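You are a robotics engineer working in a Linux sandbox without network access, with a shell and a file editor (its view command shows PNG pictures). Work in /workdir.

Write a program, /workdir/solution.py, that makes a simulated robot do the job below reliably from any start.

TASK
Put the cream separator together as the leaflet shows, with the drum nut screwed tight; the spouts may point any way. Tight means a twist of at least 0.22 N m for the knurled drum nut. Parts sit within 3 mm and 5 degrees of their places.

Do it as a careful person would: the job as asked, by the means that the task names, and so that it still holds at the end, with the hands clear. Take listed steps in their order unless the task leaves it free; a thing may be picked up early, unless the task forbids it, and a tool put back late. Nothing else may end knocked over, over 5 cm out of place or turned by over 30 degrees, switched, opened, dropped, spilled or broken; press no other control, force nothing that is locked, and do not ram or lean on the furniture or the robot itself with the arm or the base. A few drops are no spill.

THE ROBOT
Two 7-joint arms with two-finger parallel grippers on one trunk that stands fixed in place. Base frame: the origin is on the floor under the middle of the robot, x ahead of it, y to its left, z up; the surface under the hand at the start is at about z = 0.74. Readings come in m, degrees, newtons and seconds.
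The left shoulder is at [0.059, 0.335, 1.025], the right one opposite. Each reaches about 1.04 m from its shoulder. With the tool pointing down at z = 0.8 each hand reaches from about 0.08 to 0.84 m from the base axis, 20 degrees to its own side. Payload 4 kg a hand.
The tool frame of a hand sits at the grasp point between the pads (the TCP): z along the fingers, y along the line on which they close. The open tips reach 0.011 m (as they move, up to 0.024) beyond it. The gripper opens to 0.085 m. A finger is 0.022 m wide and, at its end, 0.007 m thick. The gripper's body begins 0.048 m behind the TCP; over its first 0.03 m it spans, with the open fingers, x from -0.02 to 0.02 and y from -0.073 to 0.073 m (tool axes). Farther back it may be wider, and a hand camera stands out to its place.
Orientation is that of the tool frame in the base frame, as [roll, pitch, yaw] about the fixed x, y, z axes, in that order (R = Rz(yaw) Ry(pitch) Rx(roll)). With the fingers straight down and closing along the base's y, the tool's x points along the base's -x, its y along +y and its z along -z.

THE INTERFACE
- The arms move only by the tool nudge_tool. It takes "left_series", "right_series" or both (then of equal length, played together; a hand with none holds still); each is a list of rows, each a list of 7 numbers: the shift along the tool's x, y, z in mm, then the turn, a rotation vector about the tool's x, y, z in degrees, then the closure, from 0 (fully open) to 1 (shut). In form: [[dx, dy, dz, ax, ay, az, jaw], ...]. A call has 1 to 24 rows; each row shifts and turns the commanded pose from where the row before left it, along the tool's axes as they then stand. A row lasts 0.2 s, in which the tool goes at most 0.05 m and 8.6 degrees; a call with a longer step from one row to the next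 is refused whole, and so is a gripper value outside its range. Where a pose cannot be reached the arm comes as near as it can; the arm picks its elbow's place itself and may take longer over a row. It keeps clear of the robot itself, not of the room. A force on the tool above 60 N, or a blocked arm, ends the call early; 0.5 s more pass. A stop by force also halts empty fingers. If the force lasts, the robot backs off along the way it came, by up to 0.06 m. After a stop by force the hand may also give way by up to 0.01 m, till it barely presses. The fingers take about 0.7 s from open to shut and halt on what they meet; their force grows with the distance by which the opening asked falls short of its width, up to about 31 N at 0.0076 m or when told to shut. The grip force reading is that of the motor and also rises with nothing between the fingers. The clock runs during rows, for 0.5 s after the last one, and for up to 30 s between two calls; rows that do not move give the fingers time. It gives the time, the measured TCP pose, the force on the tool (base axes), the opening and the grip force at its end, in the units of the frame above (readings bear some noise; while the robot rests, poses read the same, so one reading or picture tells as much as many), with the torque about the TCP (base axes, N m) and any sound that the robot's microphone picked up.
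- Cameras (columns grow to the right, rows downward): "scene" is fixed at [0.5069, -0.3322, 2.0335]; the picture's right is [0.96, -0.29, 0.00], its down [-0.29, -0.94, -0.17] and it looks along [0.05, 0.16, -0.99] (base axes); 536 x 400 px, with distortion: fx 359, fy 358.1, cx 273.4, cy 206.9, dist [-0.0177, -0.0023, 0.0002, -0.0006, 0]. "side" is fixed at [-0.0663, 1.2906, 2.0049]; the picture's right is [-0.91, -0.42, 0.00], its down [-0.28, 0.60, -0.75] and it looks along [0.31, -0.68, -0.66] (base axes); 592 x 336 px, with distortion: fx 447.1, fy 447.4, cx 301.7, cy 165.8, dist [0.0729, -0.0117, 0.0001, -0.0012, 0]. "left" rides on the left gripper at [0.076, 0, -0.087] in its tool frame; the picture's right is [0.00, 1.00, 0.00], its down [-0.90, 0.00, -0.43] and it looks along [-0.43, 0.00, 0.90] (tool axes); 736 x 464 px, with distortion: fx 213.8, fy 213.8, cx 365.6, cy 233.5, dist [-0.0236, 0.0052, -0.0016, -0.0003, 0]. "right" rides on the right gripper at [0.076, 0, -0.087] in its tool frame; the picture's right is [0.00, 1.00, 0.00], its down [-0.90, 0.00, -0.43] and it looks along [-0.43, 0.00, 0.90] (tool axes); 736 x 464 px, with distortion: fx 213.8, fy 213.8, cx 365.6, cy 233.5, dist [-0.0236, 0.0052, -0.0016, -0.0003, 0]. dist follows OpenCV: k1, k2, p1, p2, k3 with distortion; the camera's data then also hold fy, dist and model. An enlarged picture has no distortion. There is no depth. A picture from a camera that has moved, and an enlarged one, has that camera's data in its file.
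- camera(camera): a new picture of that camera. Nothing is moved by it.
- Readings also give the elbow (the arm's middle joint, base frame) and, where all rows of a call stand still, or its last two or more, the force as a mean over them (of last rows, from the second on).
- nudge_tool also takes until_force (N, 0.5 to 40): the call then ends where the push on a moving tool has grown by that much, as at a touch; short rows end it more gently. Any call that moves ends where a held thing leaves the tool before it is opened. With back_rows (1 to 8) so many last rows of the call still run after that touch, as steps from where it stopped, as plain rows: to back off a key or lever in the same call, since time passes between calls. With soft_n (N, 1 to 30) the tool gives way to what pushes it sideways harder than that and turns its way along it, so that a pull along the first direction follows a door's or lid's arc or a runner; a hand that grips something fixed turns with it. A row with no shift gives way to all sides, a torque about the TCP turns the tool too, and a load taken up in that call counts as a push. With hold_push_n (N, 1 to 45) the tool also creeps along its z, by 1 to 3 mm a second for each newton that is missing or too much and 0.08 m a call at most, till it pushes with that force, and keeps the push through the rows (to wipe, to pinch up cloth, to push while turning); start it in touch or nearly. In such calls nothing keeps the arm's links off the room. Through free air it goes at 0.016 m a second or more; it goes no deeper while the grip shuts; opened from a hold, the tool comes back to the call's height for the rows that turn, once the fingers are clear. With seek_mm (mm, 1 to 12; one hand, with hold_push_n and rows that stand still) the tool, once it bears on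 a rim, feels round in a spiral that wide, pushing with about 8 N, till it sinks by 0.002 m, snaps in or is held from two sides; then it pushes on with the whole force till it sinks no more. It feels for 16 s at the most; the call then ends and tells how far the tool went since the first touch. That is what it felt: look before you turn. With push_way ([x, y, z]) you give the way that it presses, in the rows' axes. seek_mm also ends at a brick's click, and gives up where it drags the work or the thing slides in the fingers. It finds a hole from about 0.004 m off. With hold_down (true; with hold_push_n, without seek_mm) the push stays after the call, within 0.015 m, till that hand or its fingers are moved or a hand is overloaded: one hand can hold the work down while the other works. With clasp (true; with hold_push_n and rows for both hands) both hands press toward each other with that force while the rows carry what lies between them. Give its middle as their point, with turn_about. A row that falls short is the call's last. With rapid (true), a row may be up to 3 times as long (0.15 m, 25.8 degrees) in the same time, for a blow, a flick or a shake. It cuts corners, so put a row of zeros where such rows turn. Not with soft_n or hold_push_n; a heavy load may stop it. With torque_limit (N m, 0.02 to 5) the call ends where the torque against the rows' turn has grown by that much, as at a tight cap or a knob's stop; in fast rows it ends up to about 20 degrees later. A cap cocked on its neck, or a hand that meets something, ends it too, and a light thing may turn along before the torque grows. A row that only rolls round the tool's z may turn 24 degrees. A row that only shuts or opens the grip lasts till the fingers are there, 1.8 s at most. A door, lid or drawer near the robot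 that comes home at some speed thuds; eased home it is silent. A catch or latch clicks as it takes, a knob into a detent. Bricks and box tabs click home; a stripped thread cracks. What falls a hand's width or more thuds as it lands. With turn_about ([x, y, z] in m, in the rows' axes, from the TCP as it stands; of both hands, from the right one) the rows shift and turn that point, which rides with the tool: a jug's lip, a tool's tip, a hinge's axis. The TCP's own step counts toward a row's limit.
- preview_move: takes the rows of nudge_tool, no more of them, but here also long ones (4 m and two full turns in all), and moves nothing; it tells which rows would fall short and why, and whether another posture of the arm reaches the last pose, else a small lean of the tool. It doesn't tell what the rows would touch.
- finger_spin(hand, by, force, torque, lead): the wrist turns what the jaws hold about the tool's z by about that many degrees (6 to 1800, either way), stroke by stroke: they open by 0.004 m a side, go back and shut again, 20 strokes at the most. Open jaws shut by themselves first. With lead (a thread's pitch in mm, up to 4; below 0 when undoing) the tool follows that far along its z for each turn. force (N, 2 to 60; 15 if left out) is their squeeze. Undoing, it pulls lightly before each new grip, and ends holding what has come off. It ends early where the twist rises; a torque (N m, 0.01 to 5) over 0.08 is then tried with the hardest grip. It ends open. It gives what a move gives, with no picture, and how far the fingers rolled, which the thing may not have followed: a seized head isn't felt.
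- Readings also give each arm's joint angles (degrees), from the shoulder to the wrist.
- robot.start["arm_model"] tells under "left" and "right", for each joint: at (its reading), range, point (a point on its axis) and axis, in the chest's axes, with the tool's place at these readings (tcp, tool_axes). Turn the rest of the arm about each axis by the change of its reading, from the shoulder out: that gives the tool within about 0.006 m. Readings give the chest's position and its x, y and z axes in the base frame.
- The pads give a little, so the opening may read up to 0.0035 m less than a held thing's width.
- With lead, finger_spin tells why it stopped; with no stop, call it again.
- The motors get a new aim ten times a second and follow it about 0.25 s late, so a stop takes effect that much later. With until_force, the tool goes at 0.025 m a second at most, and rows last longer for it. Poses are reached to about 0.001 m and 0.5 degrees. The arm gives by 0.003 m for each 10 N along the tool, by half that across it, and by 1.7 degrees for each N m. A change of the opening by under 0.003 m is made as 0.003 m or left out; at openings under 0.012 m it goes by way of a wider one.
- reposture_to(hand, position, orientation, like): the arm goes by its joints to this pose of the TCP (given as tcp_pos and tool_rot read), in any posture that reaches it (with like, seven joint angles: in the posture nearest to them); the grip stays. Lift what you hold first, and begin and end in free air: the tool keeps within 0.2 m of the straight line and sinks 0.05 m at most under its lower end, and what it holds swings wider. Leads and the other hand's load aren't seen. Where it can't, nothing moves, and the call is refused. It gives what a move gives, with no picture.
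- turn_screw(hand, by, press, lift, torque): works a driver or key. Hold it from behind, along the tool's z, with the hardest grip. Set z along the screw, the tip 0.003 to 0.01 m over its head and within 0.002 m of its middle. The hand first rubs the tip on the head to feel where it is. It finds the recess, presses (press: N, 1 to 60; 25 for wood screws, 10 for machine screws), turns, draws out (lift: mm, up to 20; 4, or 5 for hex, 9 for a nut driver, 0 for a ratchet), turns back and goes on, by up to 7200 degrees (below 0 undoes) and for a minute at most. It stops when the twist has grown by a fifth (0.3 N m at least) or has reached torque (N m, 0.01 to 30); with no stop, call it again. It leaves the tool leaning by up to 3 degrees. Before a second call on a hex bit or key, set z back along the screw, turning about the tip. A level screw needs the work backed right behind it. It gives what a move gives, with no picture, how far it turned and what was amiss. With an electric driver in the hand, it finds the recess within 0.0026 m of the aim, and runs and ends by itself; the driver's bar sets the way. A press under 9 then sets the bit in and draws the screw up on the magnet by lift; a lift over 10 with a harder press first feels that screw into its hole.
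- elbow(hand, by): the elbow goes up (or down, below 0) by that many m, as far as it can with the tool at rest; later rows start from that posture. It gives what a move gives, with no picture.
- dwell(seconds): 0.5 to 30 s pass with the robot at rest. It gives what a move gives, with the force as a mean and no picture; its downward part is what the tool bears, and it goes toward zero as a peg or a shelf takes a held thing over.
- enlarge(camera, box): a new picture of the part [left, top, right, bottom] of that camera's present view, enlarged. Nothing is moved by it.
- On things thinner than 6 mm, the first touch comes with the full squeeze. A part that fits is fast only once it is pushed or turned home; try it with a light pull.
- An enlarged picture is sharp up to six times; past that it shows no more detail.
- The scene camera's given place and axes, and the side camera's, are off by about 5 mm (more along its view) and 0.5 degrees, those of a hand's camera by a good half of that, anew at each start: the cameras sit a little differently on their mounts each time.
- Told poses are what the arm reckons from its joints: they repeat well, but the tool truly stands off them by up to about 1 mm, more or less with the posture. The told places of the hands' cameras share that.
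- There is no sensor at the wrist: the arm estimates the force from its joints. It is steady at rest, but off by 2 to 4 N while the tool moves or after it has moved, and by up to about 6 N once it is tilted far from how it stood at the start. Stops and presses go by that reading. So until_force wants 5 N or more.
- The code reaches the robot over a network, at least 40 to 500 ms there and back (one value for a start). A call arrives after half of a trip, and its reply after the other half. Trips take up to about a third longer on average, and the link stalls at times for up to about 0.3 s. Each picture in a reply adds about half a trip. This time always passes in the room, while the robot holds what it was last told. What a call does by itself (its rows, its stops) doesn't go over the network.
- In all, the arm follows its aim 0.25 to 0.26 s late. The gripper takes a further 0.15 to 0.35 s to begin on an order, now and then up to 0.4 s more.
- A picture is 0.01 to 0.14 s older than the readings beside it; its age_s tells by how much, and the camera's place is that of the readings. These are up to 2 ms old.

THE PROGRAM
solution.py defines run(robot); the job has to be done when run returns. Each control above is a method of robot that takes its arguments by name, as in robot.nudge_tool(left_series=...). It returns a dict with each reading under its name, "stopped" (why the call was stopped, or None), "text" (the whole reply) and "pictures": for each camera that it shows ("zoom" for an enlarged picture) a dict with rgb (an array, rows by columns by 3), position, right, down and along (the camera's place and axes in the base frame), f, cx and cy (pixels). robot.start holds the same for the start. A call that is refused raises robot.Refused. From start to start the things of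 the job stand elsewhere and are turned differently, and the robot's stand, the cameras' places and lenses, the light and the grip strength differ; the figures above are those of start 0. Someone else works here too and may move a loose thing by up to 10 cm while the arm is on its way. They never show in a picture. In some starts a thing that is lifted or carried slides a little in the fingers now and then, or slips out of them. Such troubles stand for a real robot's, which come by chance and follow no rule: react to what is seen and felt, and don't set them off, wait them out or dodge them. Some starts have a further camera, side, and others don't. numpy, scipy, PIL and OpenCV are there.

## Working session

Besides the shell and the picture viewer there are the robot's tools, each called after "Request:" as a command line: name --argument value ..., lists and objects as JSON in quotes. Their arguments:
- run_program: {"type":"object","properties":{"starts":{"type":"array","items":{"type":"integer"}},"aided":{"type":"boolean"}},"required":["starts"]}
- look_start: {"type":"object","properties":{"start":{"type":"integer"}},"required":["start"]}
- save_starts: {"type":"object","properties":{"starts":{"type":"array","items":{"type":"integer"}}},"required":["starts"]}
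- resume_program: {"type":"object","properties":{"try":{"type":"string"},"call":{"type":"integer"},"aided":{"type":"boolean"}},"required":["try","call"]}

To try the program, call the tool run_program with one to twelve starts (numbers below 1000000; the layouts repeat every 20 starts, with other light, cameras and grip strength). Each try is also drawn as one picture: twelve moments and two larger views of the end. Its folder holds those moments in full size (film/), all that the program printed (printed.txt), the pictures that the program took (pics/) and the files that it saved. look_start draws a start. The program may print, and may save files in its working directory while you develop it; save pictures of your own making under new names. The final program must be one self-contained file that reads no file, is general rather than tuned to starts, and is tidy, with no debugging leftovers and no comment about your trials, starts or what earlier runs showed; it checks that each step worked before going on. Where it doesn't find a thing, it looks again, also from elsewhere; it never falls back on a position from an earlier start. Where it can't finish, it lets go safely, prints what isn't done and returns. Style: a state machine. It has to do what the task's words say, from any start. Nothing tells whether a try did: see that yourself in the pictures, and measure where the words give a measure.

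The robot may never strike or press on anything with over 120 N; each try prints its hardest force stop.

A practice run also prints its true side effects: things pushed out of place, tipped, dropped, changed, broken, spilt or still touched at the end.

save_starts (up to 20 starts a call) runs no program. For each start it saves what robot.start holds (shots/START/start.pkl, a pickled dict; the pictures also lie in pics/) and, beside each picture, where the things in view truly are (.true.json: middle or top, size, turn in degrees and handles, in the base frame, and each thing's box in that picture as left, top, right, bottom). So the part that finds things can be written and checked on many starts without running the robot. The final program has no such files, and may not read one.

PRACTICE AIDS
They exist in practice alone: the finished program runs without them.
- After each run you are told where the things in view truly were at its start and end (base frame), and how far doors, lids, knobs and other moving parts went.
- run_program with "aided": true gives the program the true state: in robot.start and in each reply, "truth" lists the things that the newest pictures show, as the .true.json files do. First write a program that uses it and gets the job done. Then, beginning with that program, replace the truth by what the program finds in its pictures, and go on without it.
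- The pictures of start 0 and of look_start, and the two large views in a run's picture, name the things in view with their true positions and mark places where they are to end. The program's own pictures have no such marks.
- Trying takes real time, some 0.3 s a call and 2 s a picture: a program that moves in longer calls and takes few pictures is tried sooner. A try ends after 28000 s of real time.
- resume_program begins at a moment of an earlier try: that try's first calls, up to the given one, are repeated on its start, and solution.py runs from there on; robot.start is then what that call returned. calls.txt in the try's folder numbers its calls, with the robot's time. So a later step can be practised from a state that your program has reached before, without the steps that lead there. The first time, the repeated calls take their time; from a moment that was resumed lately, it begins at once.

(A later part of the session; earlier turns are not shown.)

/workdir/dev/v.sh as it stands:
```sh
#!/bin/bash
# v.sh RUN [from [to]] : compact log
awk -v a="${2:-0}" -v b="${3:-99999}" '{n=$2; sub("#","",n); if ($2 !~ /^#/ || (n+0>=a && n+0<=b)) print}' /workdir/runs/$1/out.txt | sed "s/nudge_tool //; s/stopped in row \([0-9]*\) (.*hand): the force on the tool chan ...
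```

```bash
cd /workdir && r=$(ls runs | tail -1); echo $r; bash dev/v.sh $r | awk '/== FIT/{f=1} /== CHOOSE/{f=0} f||/== TAKE/' | cut -c1-190
```

```text
045_start123
 673.3 #349 == TAKE 14 skim spout at [377.25 -566.66 740.] tilt 0 right cost 1.31 lean 0 take -8 w5 h29 put -5
 690.3 #357 == FIT 14 
 690.3 #358 TRUTH skim(+0.3 -1.1 967) | motor est-true [-0.57 -1.02]
 690.3 #358 see skim spout 1 sup 0.91 n 193 [0.27 0.03 1.36 -0.29 -0.21 0.3]
 690.3 #358 see drum nut 14 sup 0.76 n 156 [0.08 0.07 -0.91 0. 0. 0.]
 695.4 #359 . r n=7 U8 p=[607.5 -266.7 904.2] f=[-1.2 -1.2 -0.8] w=4.7 j=[7 39 1 76 -1 64 -11] 
 695.4 #360 TRUTH skim(+0.3 -1.1 874) | motor est-true [-0.48 -0.96]
 695.4 #360 see skim spout 1 sup 0.88 n 150 [0. -0.04 0.15 -0.15 0.13 -0.]
 695.4 #360 see drum nut 14 sup 0.72 n 95 [-0.03 0.46 -0.76 0. 0. 0.]
 698.3 #361 . r n=9 U8 p=[607.5 -266.2 891.8] f=[-0.5 -1.3 3.1] w=4.7 j=[7 40 1 77 -1 62 -10] 
 698.3 #361 before release: held-seat [0.31 0.34 -1.42] tilt 0.3 hand dir [-0.09 -1.]
 698.3 #362 TRUTH skim(+0.3 -0.1 862) | motor est-true [-0.52 -0.5]
 700.4 #363 . r n=1 p=[607.4 -266.2 891.8] f=[-0.1 -1.3 -0.4] w=12.7 j=[7 40 1 77 -1 62 -10] 
 700.4 #363 after release
 700.4 #364 TRUTH skim(+0.3 -0.1 862) | motor est-true [-0.52 -0.5]
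 700.4 #364 == CHECK 14 
 701.7 #365 . r n=2 p=[606.2 -266.7 923.3] f=[0. 0.9 -0.7] w=12.7 j=[7 38 1 75 -1 67 -10] 
 701.7 #366 TRUTH skim(+0.3 -0.1 862) | motor est-true [-0.52 -0.5]
 701.7 #366 see drum nut 14 sup 0.78 n 116 [0.18 -0.35 -0.81 0. 0. 0.]
 701.7 #366 see skim spout 1 sup 0.96 n 180 [0.28 0.47 -1.34 0.1 -0.35 0.]
 701.7 #366 == TAKE 15 cream spout at [846.05 -575.8 740.] tilt 0 right cost 0.96 lean 30 take -17 w5 h28 put -15
 720.0 #375 == FIT 15 
 720.0 #376 TRUTH skim(+0.3 -0.1 862) cream(+1.2 +0.4 960) | motor est-true [-0.34 -0.85]
 720.0 #376 see cream spout 1 sup 0.94 n 137 [-0.55 -0.22 1.92 -0.96 -0.54 -1.15]
 720.0 #376 see skim spout 15 sup 0.91 n 148 [0.33 -0.04 -0.34 0. 0. 0.]
 724.1 #377 . r n=6 U8 p=[622.2 -143.8 923.7] f=[-1.2 0.8 -1.3] w=4.4 j=[44 32 24 98 12 29 -51] 
 724.1 #378 TRUTH skim(+0.3 -0.1 862) cream(+0.2 +0.4 900) | motor est-true [-0.01 -0.9]
 724.1 #378 see cream spout 1 sup 0.97 n 141 [-0.19 -0.11 0.3 -0.23 0.14 -0.12]
 724.1 #378 see skim spout 15 sup 0.69 n 84 [-0.14 -0.28 -0.06 0. 0. 0.]
 727.5 #379 . r n=10 U8 p=[621.7 -143.8 912.] f=[-1.5 0.6 -0.2] w=4.7 j=[44 33 24 98 11 27 -51] TOUCH10
 727.5 #379 before release: held-seat [-0.66 0.3 -0.48] tilt 0.3 hand dir [0.14 0.99]
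 727.5 #380 TRUTH skim(+0.3 -0.1 862) cream(+0.2 +0.4 888) | motor est-true [-0.15 -1.18]
 729.0 #381 . r n=1 p=[621.8 -143.7 912.] f=[-1.4 0.6 -0.1] w=14.0 j=[44 33 24 98 11 27 -51] 
 729.0 #381 after release
 729.0 #382 TRUTH skim(+0.3 -0.1 862) cream(+0.2 +0.4 888) | motor est-true [-0.15 -1.18]
 729.0 #382 == CHECK 15 
 730.4 #383 . r n=2 p=[621.7 -144. 947.3] f=[-1.5 0.5 -1.] w=14.0 j=[44 30 24 96 11 32 -49] 
 730.4 #384 TRUTH skim(+0.3 -0.1 862) cream(+0.2 +0.4 888) | motor est-true [-0.15 -1.18]
 730.4 #384 see skim spout 15 sup 0.81 n 83 [0.25 0.33 0.03 0. 0. 0.]
 730.4 #384 see cream spout 1 sup 0.94 n 135 [-0.42 0.28 -0.53 -0.06 -0.11 0.]
 730.4 #384 == TAKE 16 float chamber at [592.38 -643.56 740.] tilt 0 right cost 0.06 lean 0 take -5 w5 h61 put -5
 748.4 #391 == FIT 16 
 748.4 #392 TRUTH skim(+0.3 -0.1 862) cream(+0.2 +0.4 888) chamber(-1.0 +2.0 974) | motor est-true [0.1 -0.85]
 748.4 #392 see float chamber 1 sup 0.85 n 140 [0.05 -0.27 1.41 0.09 -0.22 -0.05]
 748.4 #392 see cream spout 16 sup 0.69 n 66 [-0.06 0.1 0.21 0. 0. 0.]
 751.0 #393 . r n=4 U8 p=[618.7 -143.3 980.9] f=[-1.5 -0.7 -1.1] w=4.4 j=[20 42 5 57 -3 81 -22] 
 751.0 #394 TRUTH skim(+0.3 -0.1 862) cream(+0.2 +0.4 888) chamber(+0.0 +0.0 944) | motor est-true [0.04 -0.74]
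 751.0 #394 see float chamber 1 sup 0.89 n 147 [-0.02 -0. 0.11 -0.04 0.04 0.02]
 751.0 #394 see cream spout 16 sup 0.79 n 63 [-0.28 -0.24 0.05 0. 0. 0.]
 754.3 #395 . r n=10 U8 p=[619. -143.1 969.1] f=[-1.8 -1.2 5.8] w=4.4 j=[20 42 5 59 -3 80 -21] 
 754.3 #395 before release: held-seat [-0.76 0.01 -0.36] tilt 0.3 hand dir [0.1 0.99]
 754.3 #396 TRUTH skim(+0.3 -0.1 862) cream(+0.2 +0.4 888) chamber(+0.0 +0.0 932) | motor est-true [-0.24 -0.99]
 756.3 #397 . r n=1 p=[619. -143.2 969.2] f=[-0.4 -0.5 -0.4] w=14.8 j=[20 42 5 59 -3 80 -21] 
 756.3 #397 after release
 756.3 #398 TRUTH skim(+0.3 -0.1 862) cream(+0.2 +0.4 888) chamber(+0.0 +0.0 932) | motor est-true [-0.24 -0.99]
 756.3 #398 == CHECK 16 
 757.7 #399 . r n=2 p=[619.7 -144. 1000.3] f=[-0.9 1.3 -1.4] w=14.8 j=[20 41 5 54 -3 84 -21] 
 757.7 #400 TRUTH skim(+0.3 -0.1 862) cream(+0.2 +0.4 888) chamber(+0.0 +0.0 932) | motor est-true [-0.24 -0.99]
 757.7 #400 see cream spout 16 sup 0.56 n 43 [-0.14 0.31 0.06 0. 0. 0.]
 757.7 #400 see float chamber 1 sup 0.88 n 175 [-0.2 -0.2 -0.89 0.17 -0.01 0.]
 757.7 #400 == TAKE 17 float at [827.4 -136.78 740.] tilt 0 right cost 1.61 lean 20 take 15 w52 h14 put 15
 773.2 #407 == FIT 17 
 773.2 #408 TRUTH skim(+0.3 -0.1 862) cream(+0.2 +0.4 888) chamber(+0.0 +0.0 932) | motor est-true [-0.38 -0.67]
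 773.2 #408 see float 1 sup 0.92 n 47 [0.61 -0.21 -1.86 0.07 0.08 0.02]
 773.2 #408 see float chamber 17 sup 0.85 n 111 [0.19 0.2 -0.74 0. 0. 0.]
 776.3 #409 . r n=4 U8 p=[609. -205.3 969.4] f=[-1.1 2.2 -0.2] w=51.5 j=[11 25 -1 92 0 43 3] 
 776.3 #410 TRUTH skim(+0.3 -0.1 862) cream(+0.2 +0.4 888) chamber(+0.0 +0.0 932) | motor est-true [-0.19 -0.47]
 776.3 #410 see float 1 sup 0.98 n 49 [0.27 -0.09 -0.2 0.12 0.76 0.04]
 776.3 #410 see float chamber 17 sup 0.88 n 92 [-0.33 -0.2 -0.6 0. 0. 0.]
 778.1 #411 . r n=3 U8 p=[609.4 -205.7 961.8] f=[-1.7 1.7 -2.1] w=51.5 j=[11 26 -2 92 0 43 4] 
 778.1 #411 before release: held-seat [0.45 0.04 2.72] tilt 0.4 hand dir [-0.95 -0.32]
 778.1 #412 TRUTH skim(+0.3 -0.1 862) cream(+0.2 +0.4 888) chamber(+0.0 +0.0 932) | motor est-true [-0.52 -0.67]
 779.6 #413 . r n=1 p=[609.4 -205.7 962.] f=[-1.6 1.6 -1.8] w=62.4 j=[11 26 -2 92 0 43 4] 
 779.6 #413 after release
 779.6 #414 TRUTH skim(+0.3 -0.1 862) cream(+0.2 +0.4 888) chamber(+0.0 +0.0 932) | motor est-true [-0.52 -0.67]
 779.6 #414 == CHECK 17 
 781.0 #415 . r n=2 p=[609.3 -205.5 996.3] f=[-2.2 1.2 -1.6] w=62.4 j=[11 24 -2 88 0 49 3] 
 781.0 #416 TRUTH skim(+0.3 -0.1 862) cream(+0.2 +0.4 888) chamber(+0.0 +0.0 932) | motor est-true [-0.52 -0.67]
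 781.0 #416 see float chamber 17 sup 0.79 n 109 [-0.04 -0.03 -0.78 0. 0. 0.]
 781.0 #416 see float 1 sup 0.96 n 65 [-0.21 0.03 0.05 0.04 -0.89 0.]
 781.0 #416 == TAKE 18 tap at [670.27 -105.82 752.92] tilt 93 right cost 4.81 lean 0 take 76 w8 h88 RESCUE spot [715.63 -341.65 752.92]
 829.5 #433 == TAKE 18 bowl at [862.38 -320.58 740.] tilt 0 right cost 0.42 lean 20 take 20 w5 h89 put 20
 849.3 #443 == FIT 18 
 849.3 #444 TRUTH skim(+1.8 +4.1 866) cream(+0.8 -0.2 888) chamber(+1.0 -2.0 933) | motor est-true [-0.87 -5.35]
 849.3 #444 see bowl 1 sup 0.79 n 104 [0.02 -0.07 -0.06 0.03 -0. 0.02]
 851.6 #445 . r n=4 U8 p=[574.6 -119.1 1067.6] f=[-1.3 0.8 -2.9] w=2.3 j=[24 20 -2 81 8 60 -8] 
 851.6 #446 TRUTH skim(+1.8 +4.1 866) cream(+0.8 -0.2 888) chamber(+1.0 -2.0 933) | motor est-true [-0.87 -5.35]
 851.6 #446 see bowl 1 sup 0.82 n 108 [0.03 -0.02 -0.1 0.02 0.03 0.02]
 854.2 #447 . r n=9 U8 p=[575. -120. 1063.] f=[-1.7 0.7 -2.5] w=2.3 j=[24 20 -2 82 8 58 -8] TOUCH8
 854.2 #448 TRUTH skim(+1.8 +4.1 866) cream(+0.8 +0.8 888) chamber(+1.0 -2.0 933) | motor est-true [-0.87 -5.35]
 854.2 #448 see bowl 1 sup 0.82 n 108 [0.04 -0.16 -0.19 -0.17 0.08 -0.]
 855.8 #449 . r n=3 p=[574.7 -119.3 1062.6] f=[-4.1 0.5 5.1] w=2.3 j=[25 20 -2 83 8 58 -8] 
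 857.1 #450 . r n=3 p=[564.7 -125.3 1062.2] f=[0.6 1.5 3.] w=2.3 j=[21 18 -4 86 6 55 2] 
 858.3 #451 . r n=3 p=[573.4 -119.9 1062.3] f=[-4.8 -1.2 4.2] w=2.3 j=[25 20 -2 83 8 58 -8] 
 859.6 #452 . r n=3 p=[585.9 -114.8 1062.5] f=[-4. 0.6 5.] w=2.3 j=[28 22 1 79 10 61 -17] 
 860.8 #453 . r n=3 p=[576.3 -119.2 1062.2] f=[0.8 0.8 2.7] w=2.3 j=[24 20 -2 83 9 57 -8] 
 862.1 #454 . r n=3 p=[575. -119.4 1062.7] f=[-0.6 1.5 1.7] w=2.3 j=[24 20 -2 83 8 58 -8] 
 864.2 #455 . r n=9 U10 p=[574.1 -119.3 1062.4] f=[-2.4 0.6 -0.9] w=2.3 j=[25 20 -2 83 9 58 -9] TOUCH8
 864.2 #456 TRUTH skim(+1.8 +4.1 866) cream(+0.8 +0.8 888) chamber(+1.0 -3.0 933) | motor est-true [-0.87 -5.35]
 864.2 #456 see bowl 1 sup 0.82 n 107 [-0.02 0.11 0.03 -0.14 0.3 -0.04]
 864.2 #456 == RECOVER 18 
 864.2 #456 TROUBLE 2 the bowl sticks 7 mm over its seat
 864.2 #457 TRUTH skim(+1.8 +4.1 866) cream(+0.8 +0.8 888) chamber(+1.0 -3.0 933) | motor est-true [-0.87 -5.35]
 864.2 #457 see bowl 1 sup 0.78 n 102 [-0. -0.06 0. 0. 0.03 0.01]
 866.5 #458 . r n=4 p=[574.6 -119.9 1091.6] f=[-1.1 1.4 -2.9] w=2.3 j=[24 20 -2 78 8 64 -7] 
 866.5 #458 == LIFT 18 
 868.0 #459 . r n=4 p=[575.2 -120.1 1103.4] f=[-2.4 1. -3.7] w=2.3 j=[24 20 -2 76 8 66 -7] 
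 868.0 #459 == CARRY 18 
 869.7 #460 . r n=5 p=[613.2 -209.4 1084.8] f=[-2.2 1.4 -2.8] w=2.3 j=[12 21 -1 77 2 62 7] 
 869.7 #461 TRUTH skim(+1.8 +4.1 866) cream(+0.8 +0.8 888) chamber(+1.0 -3.0 933) | motor est-true [-0.87 -5.35]
 869.7 #461 see bowl 1 sup 0.78 n 101 [-0.05 0.12 0.21 0.26 -0.07 0.04]
 869.7 #462 TRUTH skim(+1.8 +4.1 866) cream(+0.8 +0.8 888) chamber(+1.0 -3.0 933) | motor est-true [-0.87 -5.35]
 869.7 #462 see float 18 sup 0.61 n 73 [0.12 -1.44 0.11 0. 0. 0.]
 872.1 #463 . r n=5 p=[575.4 -120.9 1090.2] f=[-0.6 0.6 -3.] w=2.3 j=[24 20 -2 78 8 64 -7] 
 872.1 #463 == FIT 18 
 872.1 #464 TRUTH skim(+1.8 +4.1 866) cream(+0.8 +0.8 888) chamber(+1.0 -3.0 933) | motor est-true [-0.75 -6.79]
 872.1 #464 see bowl 1 sup 0.79 n 104 [0.01 -0.04 -0.05 0.03 0.03 0.02]
 874.3 #465 . r n=4 U8 p=[574.5 -121.5 1068.2] f=[-0.7 0.5 -2.1] w=2.3 j=[24 20 -2 81 8 60 -7] 
 874.3 #466 TRUTH skim(+1.8 +4.1 866) cream(+0.8 +0.8 888) chamber(+1.0 -3.0 933) | motor est-true [-0.75 -6.79]
 874.3 #466 see bowl 1 sup 0.87 n 114 [0.04 -0.08 -0.17 0.02 0.04 0.05]
 877.0 #467 . r n=10 U8 p=[574.7 -120.6 1062.9] f=[0.3 -0.6 -1.6] w=2.3 j=[24 20 -2 82 8 58 -8] TOUCH9
 877.0 #468 TRUTH skim(+1.8 +4.1 866) cream(+0.8 +0.8 888) chamber(+1.0 -3.0 933) | motor est-true [-0.75 -6.79]
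 877.0 #468 see bowl 1 sup 0.84 n 110 [-0.02 0.01 0.06 -0.14 0.02 -0.04]
 878.6 #469 . r n=3 p=[575.5 -120.9 1062.4] f=[-2.1 0.1 4.2] w=2.3 j=[24 20 -2 82 9 58 -8] 
 879.8 #470 . r n=3 p=[564.8 -126.1 1062.1] f=[-0.1 1. 3.5] w=2.3 j=[20 18 -4 85 6 56 2] 
 881.1 #471 . r n=3 p=[575. -120.9 1062.5] f=[-2.3 1.2 3.2] w=2.3 j=[24 20 -2 82 8 58 -8] 
 882.3 #472 . r n=3 p=[586.3 -116.7 1062.5] f=[-3.8 0.5 5.1] w=2.3 j=[27 23 0 78 10 61 -17] 
 883.8 #473 . r n=3 p=[576.2 -121.4 1061.7] f=[0.8 0.3 3.1] w=2.3 j=[24 20 -2 83 9 58 -8] 
 885.0 #474 . r n=3 p=[576.1 -121.5 1062.1] f=[0.4 0.7 0.7] w=2.3 j=[24 20 -2 82 9 58 -8] 
 887.1 #475 . r n=9 U10 p=[575.2 -121.2 1061.9] f=[-1.8 0.1 -0.2] w=2.3 j=[24 20 -2 82 9 59 -8] TOUCH7
 887.1 #476 TRUTH skim(+0.4 +3.4 865) cream(+0.1 +0.1 888) chamber(+1.0 -4.0 933) | motor est-true [-0.75 -6.79]
 887.1 #476 see bowl 1 sup 0.83 n 109 [0.02 0.03 -0.05 -0.15 0.3 -0.05]
 887.1 #476 == RECOVER 18 
 887.1 #476 TROUBLE 3 the bowl sticks 7 mm over its seat
 887.1 #477 TRUTH skim(+0.4 +3.4 865) cream(+0.1 +0.1 888) chamber(+1.0 -4.0 933) | motor est-true [-0.75 -6.79]
 887.1 #477 see bowl 1 sup 0.76 n 100 [0.01 -0.05 -0.12 0.04 0.02 0.07]
 889.4 #478 . r n=4 p=[575.9 -121.8 1091.4] f=[-0.7 -0.2 -4.4] w=2.3 j=[24 20 -2 78 8 64 -7] 
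 889.4 #478 == LIFT 18 
 890.8 #479 . r n=4 p=[575.3 -121.6 1102.7] f=[-0.6 -1.2 -4.2] w=2.3 j=[24 20 -2 76 8 66 -7] 
 890.8 #479 == SET_DOWN 18 
 892.1 #480 . r n=3 p=[575.4 -121.2 1122.8] f=[-1.7 -0.6 -3.9] w=2.3 j=[24 19 -2 72 8 69 -6] 
 892.1 #481 TRUTH skim(+0.4 +3.4 865) cream(+0.1 +0.1 888) chamber(+1.0 -4.0 933) | motor est-true [-0.75 -6.79]
 892.1 #481 see bowl 1 sup 0.81 n 106 [-0.05 0.11 0.31 0.2 -0.07 -0.05]
 892.1 #481 == LAY 18 right cost 0.4 spot [470. -50. 740.] tool z [0.34 -0.05 -0.94]
 898.7 #482 . r n=21 p=[457.1 46.3 916.4] f=[-1.9 0.4 -3.1] w=2.3 j=[54 32 2 91 21 49 -60] 
 898.7 #483 TRUTH skim(+0.4 +3.4 865) cream(+0.1 +0.1 888) chamber(+1.0 -4.0 933) | motor est-true [-0.75 -6.79]
 898.7 #483 see bowl 1 sup 0.73 n 96 [-0.03 -0.02 0.03 -0.05 0.02 0.01]
 898.7 #483 see bowl 1 sup 0.73 n 96 [-0.03 -0.02 0.03 -0.05 0.02 0.01]
 898.7 #483 see bowl 1 sup 0.73 n 96 [-0.04 -0.02 0.03 -0.05 0.02 0.01]
 904.2 #484 . r n=12 U8 p=[458.6 47.6 836.9] f=[-0.7 1.9 1.6] w=2.3 j=[56 40 5 95 24 38 -66] 
 904.2 #484 before release: held-seat [-142.11 160.97 -219.11] tilt 0.5 hand dir [-0.12 0.99]
 904.2 #485 TRUTH skim(+0.4 +3.4 865) cream(+0.1 +0.1 888) chamber(+1.0 -4.0 933) | motor est-true [-0.75 -6.79]
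 906.1 #486 . r n=1 p=[458.5 47.3 836.9] f=[0. 1.4 0.4] w=24.7 j=[56 40 5 95 24 38 -66] 
 906.1 #486 after release
 906.1 #487 TRUTH skim(+0.4 +3.4 865) cream(+0.1 +0.1 888) chamber(+1.0 -4.0 933) | motor est-true [-0.75 -6.79]
 907.4 #488 . r n=2 p=[458.8 46.5 870.6] f=[-1.5 1.8 0.] w=24.7 j=[55 36 3 94 23 42 -63] 
 907.4 #488 == TAKE 18 bowl at [470. -50. 740.] tilt 0 right cost 0.02 lean 0 take 35 w5 h89 put 35
 953.0 #511 == FIT 18 
 953.0 #512 TRUTH skim(+0.4 +3.4 865) cream(+0.1 +0.1 888) chamber(+1.0 -4.0 933) | motor est-true [0.99 -5.84]
 953.0 #512 see bowl 1 sup 0.77 n 88 [-0.01 -0.01 -0.02 0.02 0.02 0.01]
 955.2 #513 . r n=4 U8 p=[557.8 -130. 1068.2] f=[0.5 1.4 -1.9] w=4.4 j=[16 32 -16 60 13 88 5] 
 955.2 #514 TRUTH skim(+0.4 +3.4 865) cream(+0.1 +0.1 888) chamber(+1.0 -4.0 933) | motor est-true [0.99 -5.84]
 955.2 #514 see bowl 1 sup 0.79 n 91 [-0. -0.01 -0.02 0. -0.03 0.]
 958.0 #515 . r n=9 U8 p=[557.3 -130.4 1062.] f=[-1. 0. -2.5] w=4.4 j=[16 32 -16 62 13 87 5] TOUCH8
 958.0 #516 TRUTH skim(+0.4 +3.4 865) cream(+0.1 +0.1 888) chamber(+2.0 -4.0 933) | motor est-true [0.99 -5.84]
 958.0 #516 see bowl 1 sup 0.84 n 96 [0. 0.08 0.09 -0.18 0.09 0.01]
 959.5 #517 . r n=3 p=[557.1 -130.3 1061.7] f=[-2.9 0.6 5.1] w=4.4 j=[16 32 -16 62 13 86 5] 
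 960.8 #518 . r n=3 p=[548.5 -138.4 1061.] f=[1.8 0.3 3.9] w=4.4 j=[14 29 -18 66 13 84 12] 
 962.1 #519 . r n=3 p=[557.1 -131.5 1061.5] f=[-2.6 0.5 6.6] w=4.4 j=[17 32 -15 62 13 87 4] 
 963.3 #520 . r n=3 p=[567.3 -124.6 1061.6] f=[-3.3 -0.5 5.] w=4.4 j=[18 34 -13 57 13 90 -2] 
 964.5 #521 . r n=3 p=[558.9 -129.9 1061.4] f=[1.3 0.7 5.7] w=4.4 j=[17 32 -15 62 13 86 4] 
 965.8 #522 . r n=3 p=[558. -130.8 1061.5] f=[0.3 -0.1 1.2] w=4.4 j=[16 32 -15 61 13 87 5] 
 967.8 #523 . r n=8 U10 p=[557.5 -131.4 1061.8] f=[-0.7 -0.8 -2.2] w=4.4 j=[16 32 -15 62 13 87 5] TOUCH7
 967.8 #524 TRUTH skim(-0.2 +3.1 865) cream(+1.1 +0.1 888) chamber(+2.0 -5.0 933) | motor est-true [0.99 -5.84]
 967.8 #524 see bowl 1 sup 0.83 n 92 [0.04 0.02 0.01 -0.07 0.81 -0.04]
 967.8 #524 == RECOVER 18 
 967.8 #524 TROUBLE 6 the bowl sticks 5 mm over its seat
 967.8 #525 TRUTH skim(-0.2 +3.1 865) cream(+1.1 +0.1 888) chamber(+2.0 -5.0 933) | motor est-true [0.99 -5.84]
 967.8 #525 see bowl 1 sup 0.77 n 86 [0.01 -0.02 -0.09 0.03 -0.01 -0.01]
 969.8 #526 . r n=4 p=[557.4 -132. 1091.1] f=[-1. -0.8 -5.] w=4.4 j=[17 32 -15 56 12 92 6] 
 969.8 #526 == LIFT 18 
 971.3 #527 . r n=4 p=[557.6 -131.9 1102.8] f=[-0.3 -0.9 -3.9] w=4.4 j=[17 32 -15 54 12 94 6] 
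 971.3 #527 == CARRY 18 
 973.1 #528 . r n=5 p=[615.4 -209.4 1087.1] f=[-1.3 1.5 -2.1] w=4.4 j=[9 38 -14 47 13 96 17] 
< truncated lines 186-380 >
....17 -5.62]
1306.6 #697 . l n=2 p=[494.7 -189.6 1014.7] f=[2.1 2.8 1.] w=85.3 j=[52 47 -8 44 17 80 -48] 
1306.6 #698 TRUTH skim(-0.2 +3.1 865) cream(+0.8 +0.8 888) chamber(+2.0 +0.0 933) | motor est-true [3.17 -5.62]
1309.8 #699 . l n=11 p=[493.9 -68.1 1049.3] f=[0.7 0.8 0.1] w=85.3 j=[33 43 -26 46 18 94 19] 
1309.8 #700 TRUTH skim(-0.2 +3.1 865) cream(+0.8 +0.8 888) chamber(+2.0 +0.0 933) | motor est-true [3.17 -5.62]
1316.1 #701 . l n=22 p=[589.1 -113.1 1058.1] f=[1.3 0.4 0.5] w=85.3 j=[41 48 -9 33 15 87 -36] 
1316.1 #702 TRUTH skim(-0.2 +3.1 865) cream(+0.8 +0.8 888) chamber(+2.0 +0.0 933) | motor est-true [3.17 -5.62]
1321.4 #703 . l n=17 p=[393.6 -271.7 1020.4] f=[1.9 1.4 0.8] w=85.3 j=[59 47 -14 43 19 79 -35] 
1321.4 #704 TRUTH skim(-0.2 +3.1 865) cream(+0.8 +0.8 888) chamber(+2.0 +0.0 933) | motor est-true [3.17 -5.62]
1327.6 #705 . l n=24 p=[269.3 306.8 982.7] f=[0.7 2.2 0.7] w=85.3 j=[20 17 -12 113 18 86 22] 
1333.8 #706 . l n=23 p=[716.1 -90.3 901.6] f=[0.6 -0.9 2.1] w=85.3 j=[7 66 -33 46 -14 54 75] 
1334.6 #707 . l n=1 p=[716.5 -88.2 906.8] f=[0.5 -0.6 1.9] w=85.3 j=[7 66 -33 46 -14 55 75] 
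1334.6 #708 TRUTH skim(-0.2 +3.1 865) cream(+0.8 +0.8 888) chamber(+2.0 +0.0 933) | motor est-true [3.17 -5.62]
1340.4 #709 . l n=24 p=[411.9 206.3 1017.] f=[-0.3 2. 1.4] w=85.3 j=[27 22 -1 88 10 87 -8] 
1342.5 #710 . l n=6 p=[442.8 79.2 1048.1] f=[0.3 1.5 0.2] w=85.3 j=[33 21 0 80 0 79 -33] 
1342.5 #711 TRUTH skim(-0.2 +3.1 865) cream(+0.8 +0.8 888) chamber(+2.0 +0.0 933) | motor est-true [3.17 -5.62]
1346.3 #712 . l n=10 p=[614.7 -7.9 1021.6] f=[0.7 1.1 -0.7] w=85.3 j=[42 47 12 42 6 86 -70] 
1346.3 #713 TRUTH skim(-0.2 +3.1 865) cream(+0.8 +0.8 888) chamber(+2.0 +0.0 933) | motor est-true [3.17 -5.62]
1351.6 #714 . l n=17 p=[273.5 -67.7 1049.4] f=[-0.4 0.9 0.2] w=85.3 j=[49 21 -19 81 7 79 2] 
1351.6 #715 TRUTH skim(-0.2 +3.1 865) cream(+0.8 +0.8 888) chamber(+2.0 +0.0 933) | motor est-true [3.17 -5.62]
1354.0 #716 . l n=7 p=[260.3 -211.7 1019.5] f=[0.1 1.4 2.1] w=85.3 j=[56 29 -20 77 11 61 -2] 
1354.0 #717 TRUTH skim(-0.2 +3.1 865) cream(+0.8 +0.8 888) chamber(+2.0 +0.0 933) | motor est-true [3.17 -5.62]
1356.9 #718 . l n=9 p=[392. -399.4 969.9] f=[1.2 0.5 0.6] w=85.3 j=[65 54 -7 44 15 54 -19] 
1356.9 #719 TRUTH skim(-0.2 +3.1 865) cream(+0.8 +0.8 888) chamber(+2.0 +0.0 933) | motor est-true [3.17 -5.62]
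1359.7 #720 . l n=8 p=[530.8 -405.8 904.7] f=[2.2 -0.5 0.9] w=85.3 j=[65 62 7 47 20 31 -38] 
1359.7 #721 TRUTH skim(-0.2 +3.1 865) cream(+0.8 +0.8 888) chamber(+2.0 +0.0 933) | motor est-true [3.17 -5.62]
1365.5 #722 . l n=24 p=[238. 58.8 1051.3] f=[2. -0.3 0.5] w=85.3 j=[58 2 1 104 1 73 -55] 
1367.1 #723 . l n=1 p=[222.4 78.4 1052.] f=[-1. -0.4 1.3] w=85.3 j=[58 0 1 106 0 75 -57] 
1367.1 #724 TRUTH skim(-0.2 +3.1 865) cream(+0.8 +0.8 888) chamber(+2.0 +0.0 933) | motor est-true [3.17 -5.62]
1371.9 #725 . l n=18 p=[262. -362.7 970.3] f=[1.8 0.9 3.2] w=85.3 j=[65 41 -14 70 9 40 2] 
1371.9 #726 TRUTH skim(-0.2 +3.1 865) cream(+0.8 +0.8 888) chamber(+2.0 +0.0 933) | motor est-true [3.17 -5.62]
1377.7 #727 . l n=24 p=[474.2 323.7 1039.1] f=[0.6 0.8 0.5] w=85.3 j=[-1 15 -2 90 0 75 71] 
1378.8 #728 . l n=2 p=[495. 372.5 1047.9] f=[0. -1.1 0.3] w=85.3 j=[-6 18 0 84 0 78 76] 
1378.8 #729 TRUTH skim(-0.2 +3.1 865) cream(+0.8 +0.8 888) chamber(+2.0 +0.0 933) | motor est-true [3.17 -5.62]
1383.2 #730 . l n=13 p=[664.1 301.4 1048.7] f=[-0.2 1.2 -0.9] w=85.3 j=[7 44 13 41 -9 96 2] 
1383.2 #731 TRUTH skim(-0.2 +3.1 865) cream(+0.8 +0.8 888) chamber(+2.0 +0.0 933) | motor est-true [3.17 -5.62]
1388.8 #732 . l n=19 p=[274.2 225.3 1051.6] f=[1. 3.2 -0.2] w=85.3 j=[36 -9 9 114 1 76 -98] 
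1388.8 #733 TRUTH skim(-0.2 +3.1 865) cream(+0.8 +0.8 888) chamber(+2.0 +0.0 933) | motor est-true [3.17 -5.62]
1388.8 #733 == RECOVER 19 
1388.8 #733 TROUBLE 10 the separator is not to be found
1388.8 #734 TRUTH skim(-0.2 +3.1 865) cream(+0.8 +0.8 888) chamber(+2.0 +0.0 933) | motor est-true [3.17 -5.62]
1388.8 #734 see tap 1 sup 0.84 n 118 [-0.05 0.08 0.08 0.14 0. 0.25]
1390.8 #735 . r n=4 p=[330.6 -499.3 1160.3] f=[-1.3 0.1 -0.8] w=43.9 j=[-20 0 12 85 0 94 2] 
1390.8 #735 == SEARCH 19 
1396.1 #736 . l n=22 p=[553. -136.9 1089.8] f=[-0.2 0.2 1.8] w=85.3 j=[41 44 -3 35 0 86 7] 
1396.1 #737 TRUTH skim(-0.2 +3.1 865) cream(+0.8 +0.8 888) chamber(+2.0 +0.0 933) | motor est-true [3.17 -5.62]
1400.1 #738 . l n=13 p=[500.4 -213.6 1084.8] f=[1.3 1.5 0.9] w=85.3 j=[67 46 16 38 13 81 -58] 
1400.1 #739 TRUTH skim(-0.2 +3.1 865) cream(+0.8 +0.8 888) chamber(+2.0 +0.0 933) | motor est-true [3.17 -5.62]
1406.5 #740 . l n=21 p=[495.2 -187.4 1014.8] f=[1.1 0.6 0.1] w=85.3 j=[58 46 9 44 4 79 -43] 
1406.5 #741 TRUTH skim(-0.2 +3.1 865) cream(+0.8 +0.8 888) chamber(+2.0 +0.0 933) | motor est-true [3.17 -5.62]
1412.4 #742 . l n=24 p=[562.4 -62.5 1014.7] f=[0. 0.6 -0.5] w=85.3 j=[34 41 -5 53 0 77 30] 
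1413.3 #743 . l n=1 p=[574. -95.9 1014.3] f=[-0.1 1.3 0.3] w=85.3 j=[33 43 -7 50 -3 74 33] 
1413.3 #744 TRUTH skim(-0.2 +3.1 865) cream(+0.8 +0.8 888) chamber(+2.0 +0.0 933) | motor est-true [3.17 -5.62]
1419.4 #745 . l n=24 p=[495.5 -165.2 1015.5] f=[2. 1.6 0.6] w=85.3 j=[58 45 10 47 5 80 -40] 
1420.2 #746 . l n=1 p=[494.6 -189.2 1015.3] f=[2.6 1. 0.9] w=85.3 j=[58 46 10 44 3 79 -42] 
1420.2 #747 TRUTH skim(-0.2 +3.1 865) cream(+0.8 +0.8 888) chamber(+2.0 +0.0 933) | motor est-true [3.17 -5.62]
1422.9 #748 . l n=5 p=[444.8 -133.5 1048.8] f=[0.2 2.6 -0.3] w=85.3 j=[52 43 6 42 -5 94 -43] 
1422.9 #749 TRUTH skim(-0.2 +3.1 865) cream(+0.8 +0.8 888) chamber(+2.0 +0.0 933) | motor est-true [3.17 -5.62]
1427.1 #750 . l n=15 p=[662.8 -6.4 1018.6] f=[-0.4 1.2 2.] w=85.3 j=[23 48 -8 41 -2 79 33] 
1427.1 #751 TRUTH skim(-0.2 +3.1 865) cream(+0.8 +0.8 888) chamber(+2.0 +0.0 933) | motor est-true [3.17 -5.62]
1432.2 #752 . l n=17 p=[395.2 -271.1 1021.8] f=[-0.4 -0.6 0.2] w=85.3 j=[65 46 4 43 4 78 -28] 
1432.2 #753 TRUTH skim(-0.2 +3.1 865) cream(+0.8 +0.8 888) chamber(+2.0 +0.0 933) | motor est-true [3.17 -5.62]
1436.4 #754 . l n=12 p=[467.7 -336.5 904.6] f=[0.2 0.6 0.8] w=85.3 j=[83 64 28 45 19 57 -77] 
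1436.4 #755 TRUTH skim(-0.2 +3.1 865) cream(+0.8 +0.8 888) chamber(+2.0 +0.0 933) | motor est-true [3.17 -5.62]
1442.3 #756 . l n=24 p=[461.1 122. 1015.5] f=[-0.6 0.3 -1.1] w=85.3 j=[36 23 6 83 5 77 29] 
1443.7 #757 . l n=4 p=[493.7 151.5 1048.3] f=[-0.1 0.9 0.3] w=85.3 j=[25 22 4 79 -1 79 49] 
1443.7 #758 TRUTH skim(-0.2 +3.1 865) cream(+0.8 +0.8 888) chamber(+2.0 +0.0 933) | motor est-true [3.17 -5.62]
1446.9 #759 . l n=11 p=[586.1 79.7 1019.] f=[0.8 1. 1.3] w=85.3 j=[41 30 21 74 -5 64 -23] 
1446.9 #760 TRUTH skim(-0.2 +3.1 865) cream(+0.8 +0.8 888) chamber(+2.0 +0.0 933) | motor est-true [3.17 -5.62]
1452.0 #761 . l n=20 p=[255.9 -201.9 1050.1] f=[0.5 2.8 -0.2] w=85.3 j=[82 38 27 54 -16 91 -115] 
1452.0 #762 TRUTH skim(-0.2 +3.1 865) cream(+0.8 +0.8 888) chamber(+2.0 +0.0 933) | motor est-true [3.17 -5.62]
1457.8 #763 . l n=24 p=[259. -209.4 1021.9] f=[1.4 1. 2.8] w=85.3 j=[70 28 2 75 -2 63 -8] 
1459.0 #764 . l n=3 p=[260.1 -210.9 1019.7] f=[1. -0.1 2.] w=85.3 j=[67 27 -2 77 -1 60 6] 
1459.0 #765 TRUTH skim(-0.2 +3.1 865) cream(+0.8 +0.8 888) chamber(+2.0 +0.0 933) | motor est-true [3.17 -5.62]
1462.0 #766 . l n=9 p=[393.8 -399.7 970.2] f=[2.4 1.5 1.] w=85.3 j=[70 53 7 44 1 54 -13] 
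1462.0 #767 TRUTH skim(-0.2 +3.1 865) cream(+0.8 +0.8 888) chamber(+2.0 +0.0 933) | motor est-true [3.17 -5.62]
1464.5 #768 . l n=8 p=[516.6 -423.7 903.3] f=[1.5 -0.2 1.5] w=85.3 j=[72 66 22 40 6 38 -38] 
1464.5 #769 TRUTH skim(-0.2 +3.1 865) cream(+0.8 +0.8 888) chamber(+2.0 +0.0 933) | motor est-true [3.17 -5.62]
1470.5 #770 . l n=24 p=[354.8 21. 1055.] f=[1.8 0.2 0.6] w=85.3 j=[61 10 11 96 6 66 12] 
1472.3 #771 . l n=6 p=[273.1 151.9 1051.5] f=[0.7 -0.5 0.4] w=85.3 j=[54 -4 13 109 1 75 29] 
1472.3 #772 TRUTH skim(-0.2 +3.1 865) cream(+0.8 +0.8 888) chamber(+2.0 +0.0 933) | motor est-true [3.17 -5.62]
1476.9 #773 . l n=17 p=[261.4 -362.9 969.4] f=[1.4 0.2 -0.1] w=85.3 j=[74 40 4 70 -11 41 15] 
1476.9 #774 TRUTH skim(-0.2 +3.1 865) cream(+0.8 +0.8 888) chamber(+2.0 +0.0 933) | motor est-true [3.17 -5.62]
1482.7 #775 . l n=24 p=[481.9 209.4 1042.6] f=[0.4 0.6 0.2] w=85.3 j=[49 22 49 86 -17 79 -62] 
1483.6 #776 . l n=1 p=[490.9 229.5 1047.5] f=[1.7 2.5 0.8] w=85.3 j=[47 23 51 85 -18 81 -66] 
1483.6 #777 TRUTH skim(-0.2 +3.1 865) cream(+0.8 +0.8 888) chamber(+2.0 +0.0 933) | motor est-true [3.17 -5.62]
1487.8 #778 . l n=16 p=[674. 338.2 1048.5] f=[-0.8 2.3 -0.2] w=85.3 j=[6 47 24 36 -17 99 38] 
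1487.8 #779 TRUTH skim(-0.2 +3.1 865) cream(+0.8 +0.8 888) chamber(+2.0 +0.0 933) | motor est-true [3.17 -5.62]
1492.8 #780 . l n=18 p=[223.4 300.3 1050.] f=[0.5 2.7 2.1] w=85.3 j=[35 -21 15 121 6 79 -22] 
1492.8 #781 TRUTH skim(-0.2 +3.1 865) cream(+0.8 +0.8 888) chamber(+2.0 +0.0 933) | motor est-true [3.17 -5.62]
1492.8 #781 == RECOVER 19 
1492.8 #781 TROUBLE 13 the separator is not to be found
1492.8 #782 TRUTH skim(-0.2 +3.1 865) cream(+0.8 +0.8 888) chamber(+2.0 +0.0 933) | motor est-true [3.17 -5.62]
1492.8 #782 see tap 1 sup 0.81 n 114 [-0.24 -0.09 0.28 -0.31 0.08 -0.18]
1494.8 #783 . r n=4 p=[330.2 -499. 1189.9] f=[-1.1 -0.5 -0.9] w=43.9 j=[-20 1 13 79 0 100 2] 
1494.8 #783 == SEARCH 19 
1496.3 #784 . r n=4 p=[330.7 -499.5 1129.9] f=[-0.7 0.3 -0.6] w=43.9 j=[-20 0 12 91 0 89 2] 
1501.4 #785 . l n=21 p=[500.9 -213.2 1082.7] f=[2.1 2. 0.2] w=85.3 j=[63 46 4 38 23 81 -62] 
1501.4 #786 TRUTH skim(-0.2 +3.1 865) cream(+0.8 +0.8 888) chamber(+2.0 +0.0 933) | motor est-true [3.17 -5.62]
1503.2 #787 . l n=2 p=[500.9 -213. 1082.4] f=[2.2 0.8 1.2] w=85.3 j=[63 46 4 39 23 81 -62] 
1503.2 #788 TRUTH skim(-0.2 +3.1 865) cream(+0.8 +0.8 888) chamber(+2.0 +0.0 933) | motor est-true [3.17 -5.62]
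1508.5 #789 . l n=19 p=[574.5 -95.5 1015.5] f=[-0.3 0. 0.5] w=85.3 j=[27 45 -23 50 9 75 27] 
1508.5 #790 TRUTH skim(-0.2 +3.1 865) cream(+0.8 +0.8 888) chamber(+2.0 +0.0 933) | motor est-true [3.17 -5.62]
1514.3 #791 . l n=24 p=[494.7 -165.4 1016.2] f=[0.3 1.5 -2.1] w=85.3 j=[52 45 -7 46 18 81 -46] 
1515.2 #792 . l n=1 p=[495.3 -189. 1015.6] f=[1.3 -0.6 -0.2] w=85.3 j=[52 47 -7 43 16 80 -48] 
1515.2 #793 TRUTH skim(-0.2 +3.1 865) cream(+0.8 +0.8 888) chamber(+2.0 +0.0 933) | motor est-true [3.17 -5.62]
1516.5 #794 . l n=2 p=[495.1 -189. 1015.8] f=[1.1 0.4 -0.6] w=85.3 j=[52 46 -7 44 16 80 -48] 
1516.5 #795 TRUTH skim(-0.2 +3.1 865) cream(+0.8 +0.8 888) chamber(+2.0 +0.0 933) | motor est-true [3.17 -5.62]
1519.7 #796 . l n=11 p=[493.6 -68.1 1049.5] f=[0.7 1.2 0.2] w=85.3 j=[34 42 -23 46 15 93 20] 
1519.7 #797 TRUTH skim(-0.2 +3.1 865) cream(+0.8 +0.8 888) chamber(+2.0 +0.0 933) | motor est-true [3.17 -5.62]
1525.9 #798 . l n=22 p=[588.9 -112.2 1057.6] f=[1.9 0.7 2.6] w=85.3 j=[42 48 -6 33 13 87 -35] 
1525.9 #799 TRUTH skim(-0.2 +3.1 865) cream(+0.8 +0.8 888) chamber(+2.0 +0.0 933) | motor est-true [3.17 -5.62]
1531.4 #800 . l n=17 p=[394.2 -271.3 1019.4] f=[-0.4 1.6 1.2] w=85.3 j=[60 47 -12 44 17 78 -34] 
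1531.4 #801 TRUTH skim(-0.2 +3.1 865) cream(+0.8 +0.8 888) chamber(+2.0 +0.0 933) | motor est-true [3.17 -5.62]
1537.6 #802 . l n=24 p=[267.8 306. 984.] f=[1.7 2.9 1.2] w=85.3 j=[22 17 -9 112 17 86 22] 
1542.9 #803 . l n=23 p=[717. -88.9 905.] f=[0.7 -0.5 1.8] w=85.3 j=[8 65 -30 45 -17 55 76] 
1542.9 #804 TRUTH skim(-0.2 +3.1 865) cream(+0.8 +0.8 888) chamber(+2.0 +0.0 933) | motor est-true [3.17 -5.62]
1548.8 #805 . l n=24 p=[413. 207.3 1017.6] f=[-1.1 2.8 -0.6] w=85.3 j=[29 22 2 88 10 86 -7] 
1550.6 #806 . l n=6 p=[444.1 79.4 1049.] f=[-0.6 3. -0.4] w=85.3 j=[35 21 3 80 -1 79 -32] 
1550.6 #807 TRUTH skim(-0.2 +3.1 865) cream(+0.8 +0.8 888) chamber(+2.0 +0.0 933) | motor est-true [3.17 -5.62]
1553.8 #808 . l n=10 p=[614. -7.8 1019.5] f=[0.5 2.8 0.1] w=85.3 j=[42 47 14 42 3 86 -69] 
1553.8 #809 TRUTH skim(-0.2 +3.1 865) cream(+0.8 +0.8 888) chamber(+2.0 +0.0 933) | motor est-true [3.17 -5.62]
1558.3 #810 . l n=17 p=[273.9 -67.5 1051.2] f=[0.8 1.1 0.7] w=85.3 j=[51 21 -15 81 5 79 4] 
1558.3 #811 TRUTH skim(-0.2 +3.1 865) cream(+0.8 +0.8 888) chamber(+2.0 +0.0 933) | motor est-true [3.17 -5.62]
1560.9 #812 . l n=7 p=[260.3 -211.8 1018.8] f=[1.1 1.2 1.1] w=85.3 j=[59 29 -17 76 8 61 0] 
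1560.9 #813 TRUTH skim(-0.2 +3.1 865) cream(+0.8 +0.8 888) chamber(+2.0 +0.0 933) | motor est-true [3.17 -5.62]
1563.7 #814 . l n=9 p=[393.7 -399. 969.3] f=[0.7 -1.1 0.5] w=85.3 j=[66 54 -5 43 13 55 -18] 
1563.7 #815 TRUTH skim(-0.2 +3.1 865) cream(+0.8 +0.8 888) chamber(+2.0 +0.0 933) | motor est-true [3.17 -5.62]
1566.4 #816 . l n=8 p=[531.2 -403.8 904.5] f=[2.7 0.3 1.9] w=85.3 j=[66 61 9 48 18 31 -37] 
1566.4 #817 TRUTH skim(-0.2 +3.1 865) cream(+0.8 +0.8 888) chamber(+2.0 +0.0 933) | motor est-true [3.17 -5.62]
1572.2 #818 . l n=24 p=[239.4 60.4 1049.1] f=[0.9 -0.6 1.4] w=85.3 j=[60 2 3 104 1 72 -54] 
1573.1 #819 . l n=1 p=[224.7 80.5 1049.1] f=[1.7 0.2 1.] w=85.3 j=[59 -1 3 107 0 74 -56] 
1573.1 #820 TRUTH skim(-0.2 +3.1 865) cream(+0.8 +0.8 888) chamber(+2.0 +0.0 933) | motor est-true [3.17 -5.62]
1577.8 #821 . l n=18 p=[263.3 -363.1 968.2] f=[1.4 0.5 1.4] w=85.3 j=[66 42 -12 69 7 41 3] 
1577.8 #822 TRUTH skim(-0.2 +3.1 865) cream(+0.8 +0.8 888) chamber(+2.0 +0.0 933) | motor est-true [3.17 -5.62]
1583.8 #823 . l n=24 p=[472.5 324.4 1039.7] f=[-0.5 1.1 0.2] w=85.3 j=[0 15 0 90 0 75 71] 
1584.8 #824 . l n=2 p=[492.5 373. 1049.] f=[0.6 1.7 1.4] w=85.3 j=[-3 18 4 85 -1 78 77] 
1584.8 #825 TRUTH skim(-0.2 +3.1 865) cream(+0.8 +0.8 888) chamber(+2.0 +0.0 933) | motor est-true [3.17 -5.62]
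1588.4 #826 . l n=13 p=[664. 299.6 1048.5] f=[-1.5 1.4 -0.7] w=85.3 j=[8 44 17 40 -12 97 2] 
1588.4 #827 TRUTH skim(-0.2 +3.1 865) cream(+0.8 +0.8 888) chamber(+2.0 +0.0 933) | motor est-true [3.17 -5.62]
1593.4 #828 . l n=19 p=[273.7 229.1 1050.] f=[1.6 1.4 0.2] w=85.3 j=[42 -10 14 114 2 75 -99] 
1593.4 #829 TRUTH skim(-0.2 +3.1 865) cream(+0.8 +0.8 888) chamber(+2.0 +0.0 933) | motor est-true [3.17 -5.62]
1593.4 #829 == FINISH 19 
1597.8 #830 . l n=17 p=[330.5 500.2 1130.1] f=[0.4 1.7 0.7] w=85.3 j=[37 -2 68 92 2 89 1] 
1601.8 #831 . reposture_to l n=0 {'like': [-31.51825470241539, 0.1631300722273881, 0.0, 90.98510360751106, 0.0, 88.85176632026158, 1.5182547024153927]} p=[329.6 500.5 1130.3] f=[-0.2 1.4 1.7
1605.3 #832 . r n=14 p=[348.3 -481.1 857.] f=[-1.1 -0.8 -0.5] w=43.9 j=[-20 20 10 124 -6 36 4] 
1607.8 #833 . r n=9 U8 p=[348.3 -481.1 838.8] f=[0. -0.1 -0.4] w=43.9 j=[-20 22 10 126 -7 33 5] 
1607.8 #833 before release: held-seat [-204.23 -306.34 -225.11] tilt 48.9 hand dir [-0.87 0.5]
1607.8 #834 TRUTH skim(-0.2 +3.1 865) cream(+0.8 +0.8 888) chamber(+2.0 +0.0 933) | motor est-true [3.17 -5.62]
1609.3 #835 . r n=1 p=[348.3 -481.1 838.9] f=[-0.1 -0.1 -0.3] w=59.5 j=[-20 22 10 126 -7 33 5] 
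1609.3 #835 after release
1609.3 #836 TRUTH skim(-0.2 +3.1 865) cream(+0.8 +0.8 888) chamber(+2.0 +0.0 933) | motor est-true [3.17 -5.62]
1610.6 #837 . r n=2 p=[347.7 -480.9 874.] f=[-0.8 0.7 -0.2] w=59.5 j=[-19 17 11 124 -5 40 3] 
1614.5 #838 . r n=12 p=[331.6 -498.5 1129.] f=[-0.1 -1.5 0.2] w=59.5 j=[-19 0 13 91 0 89 2] 
```

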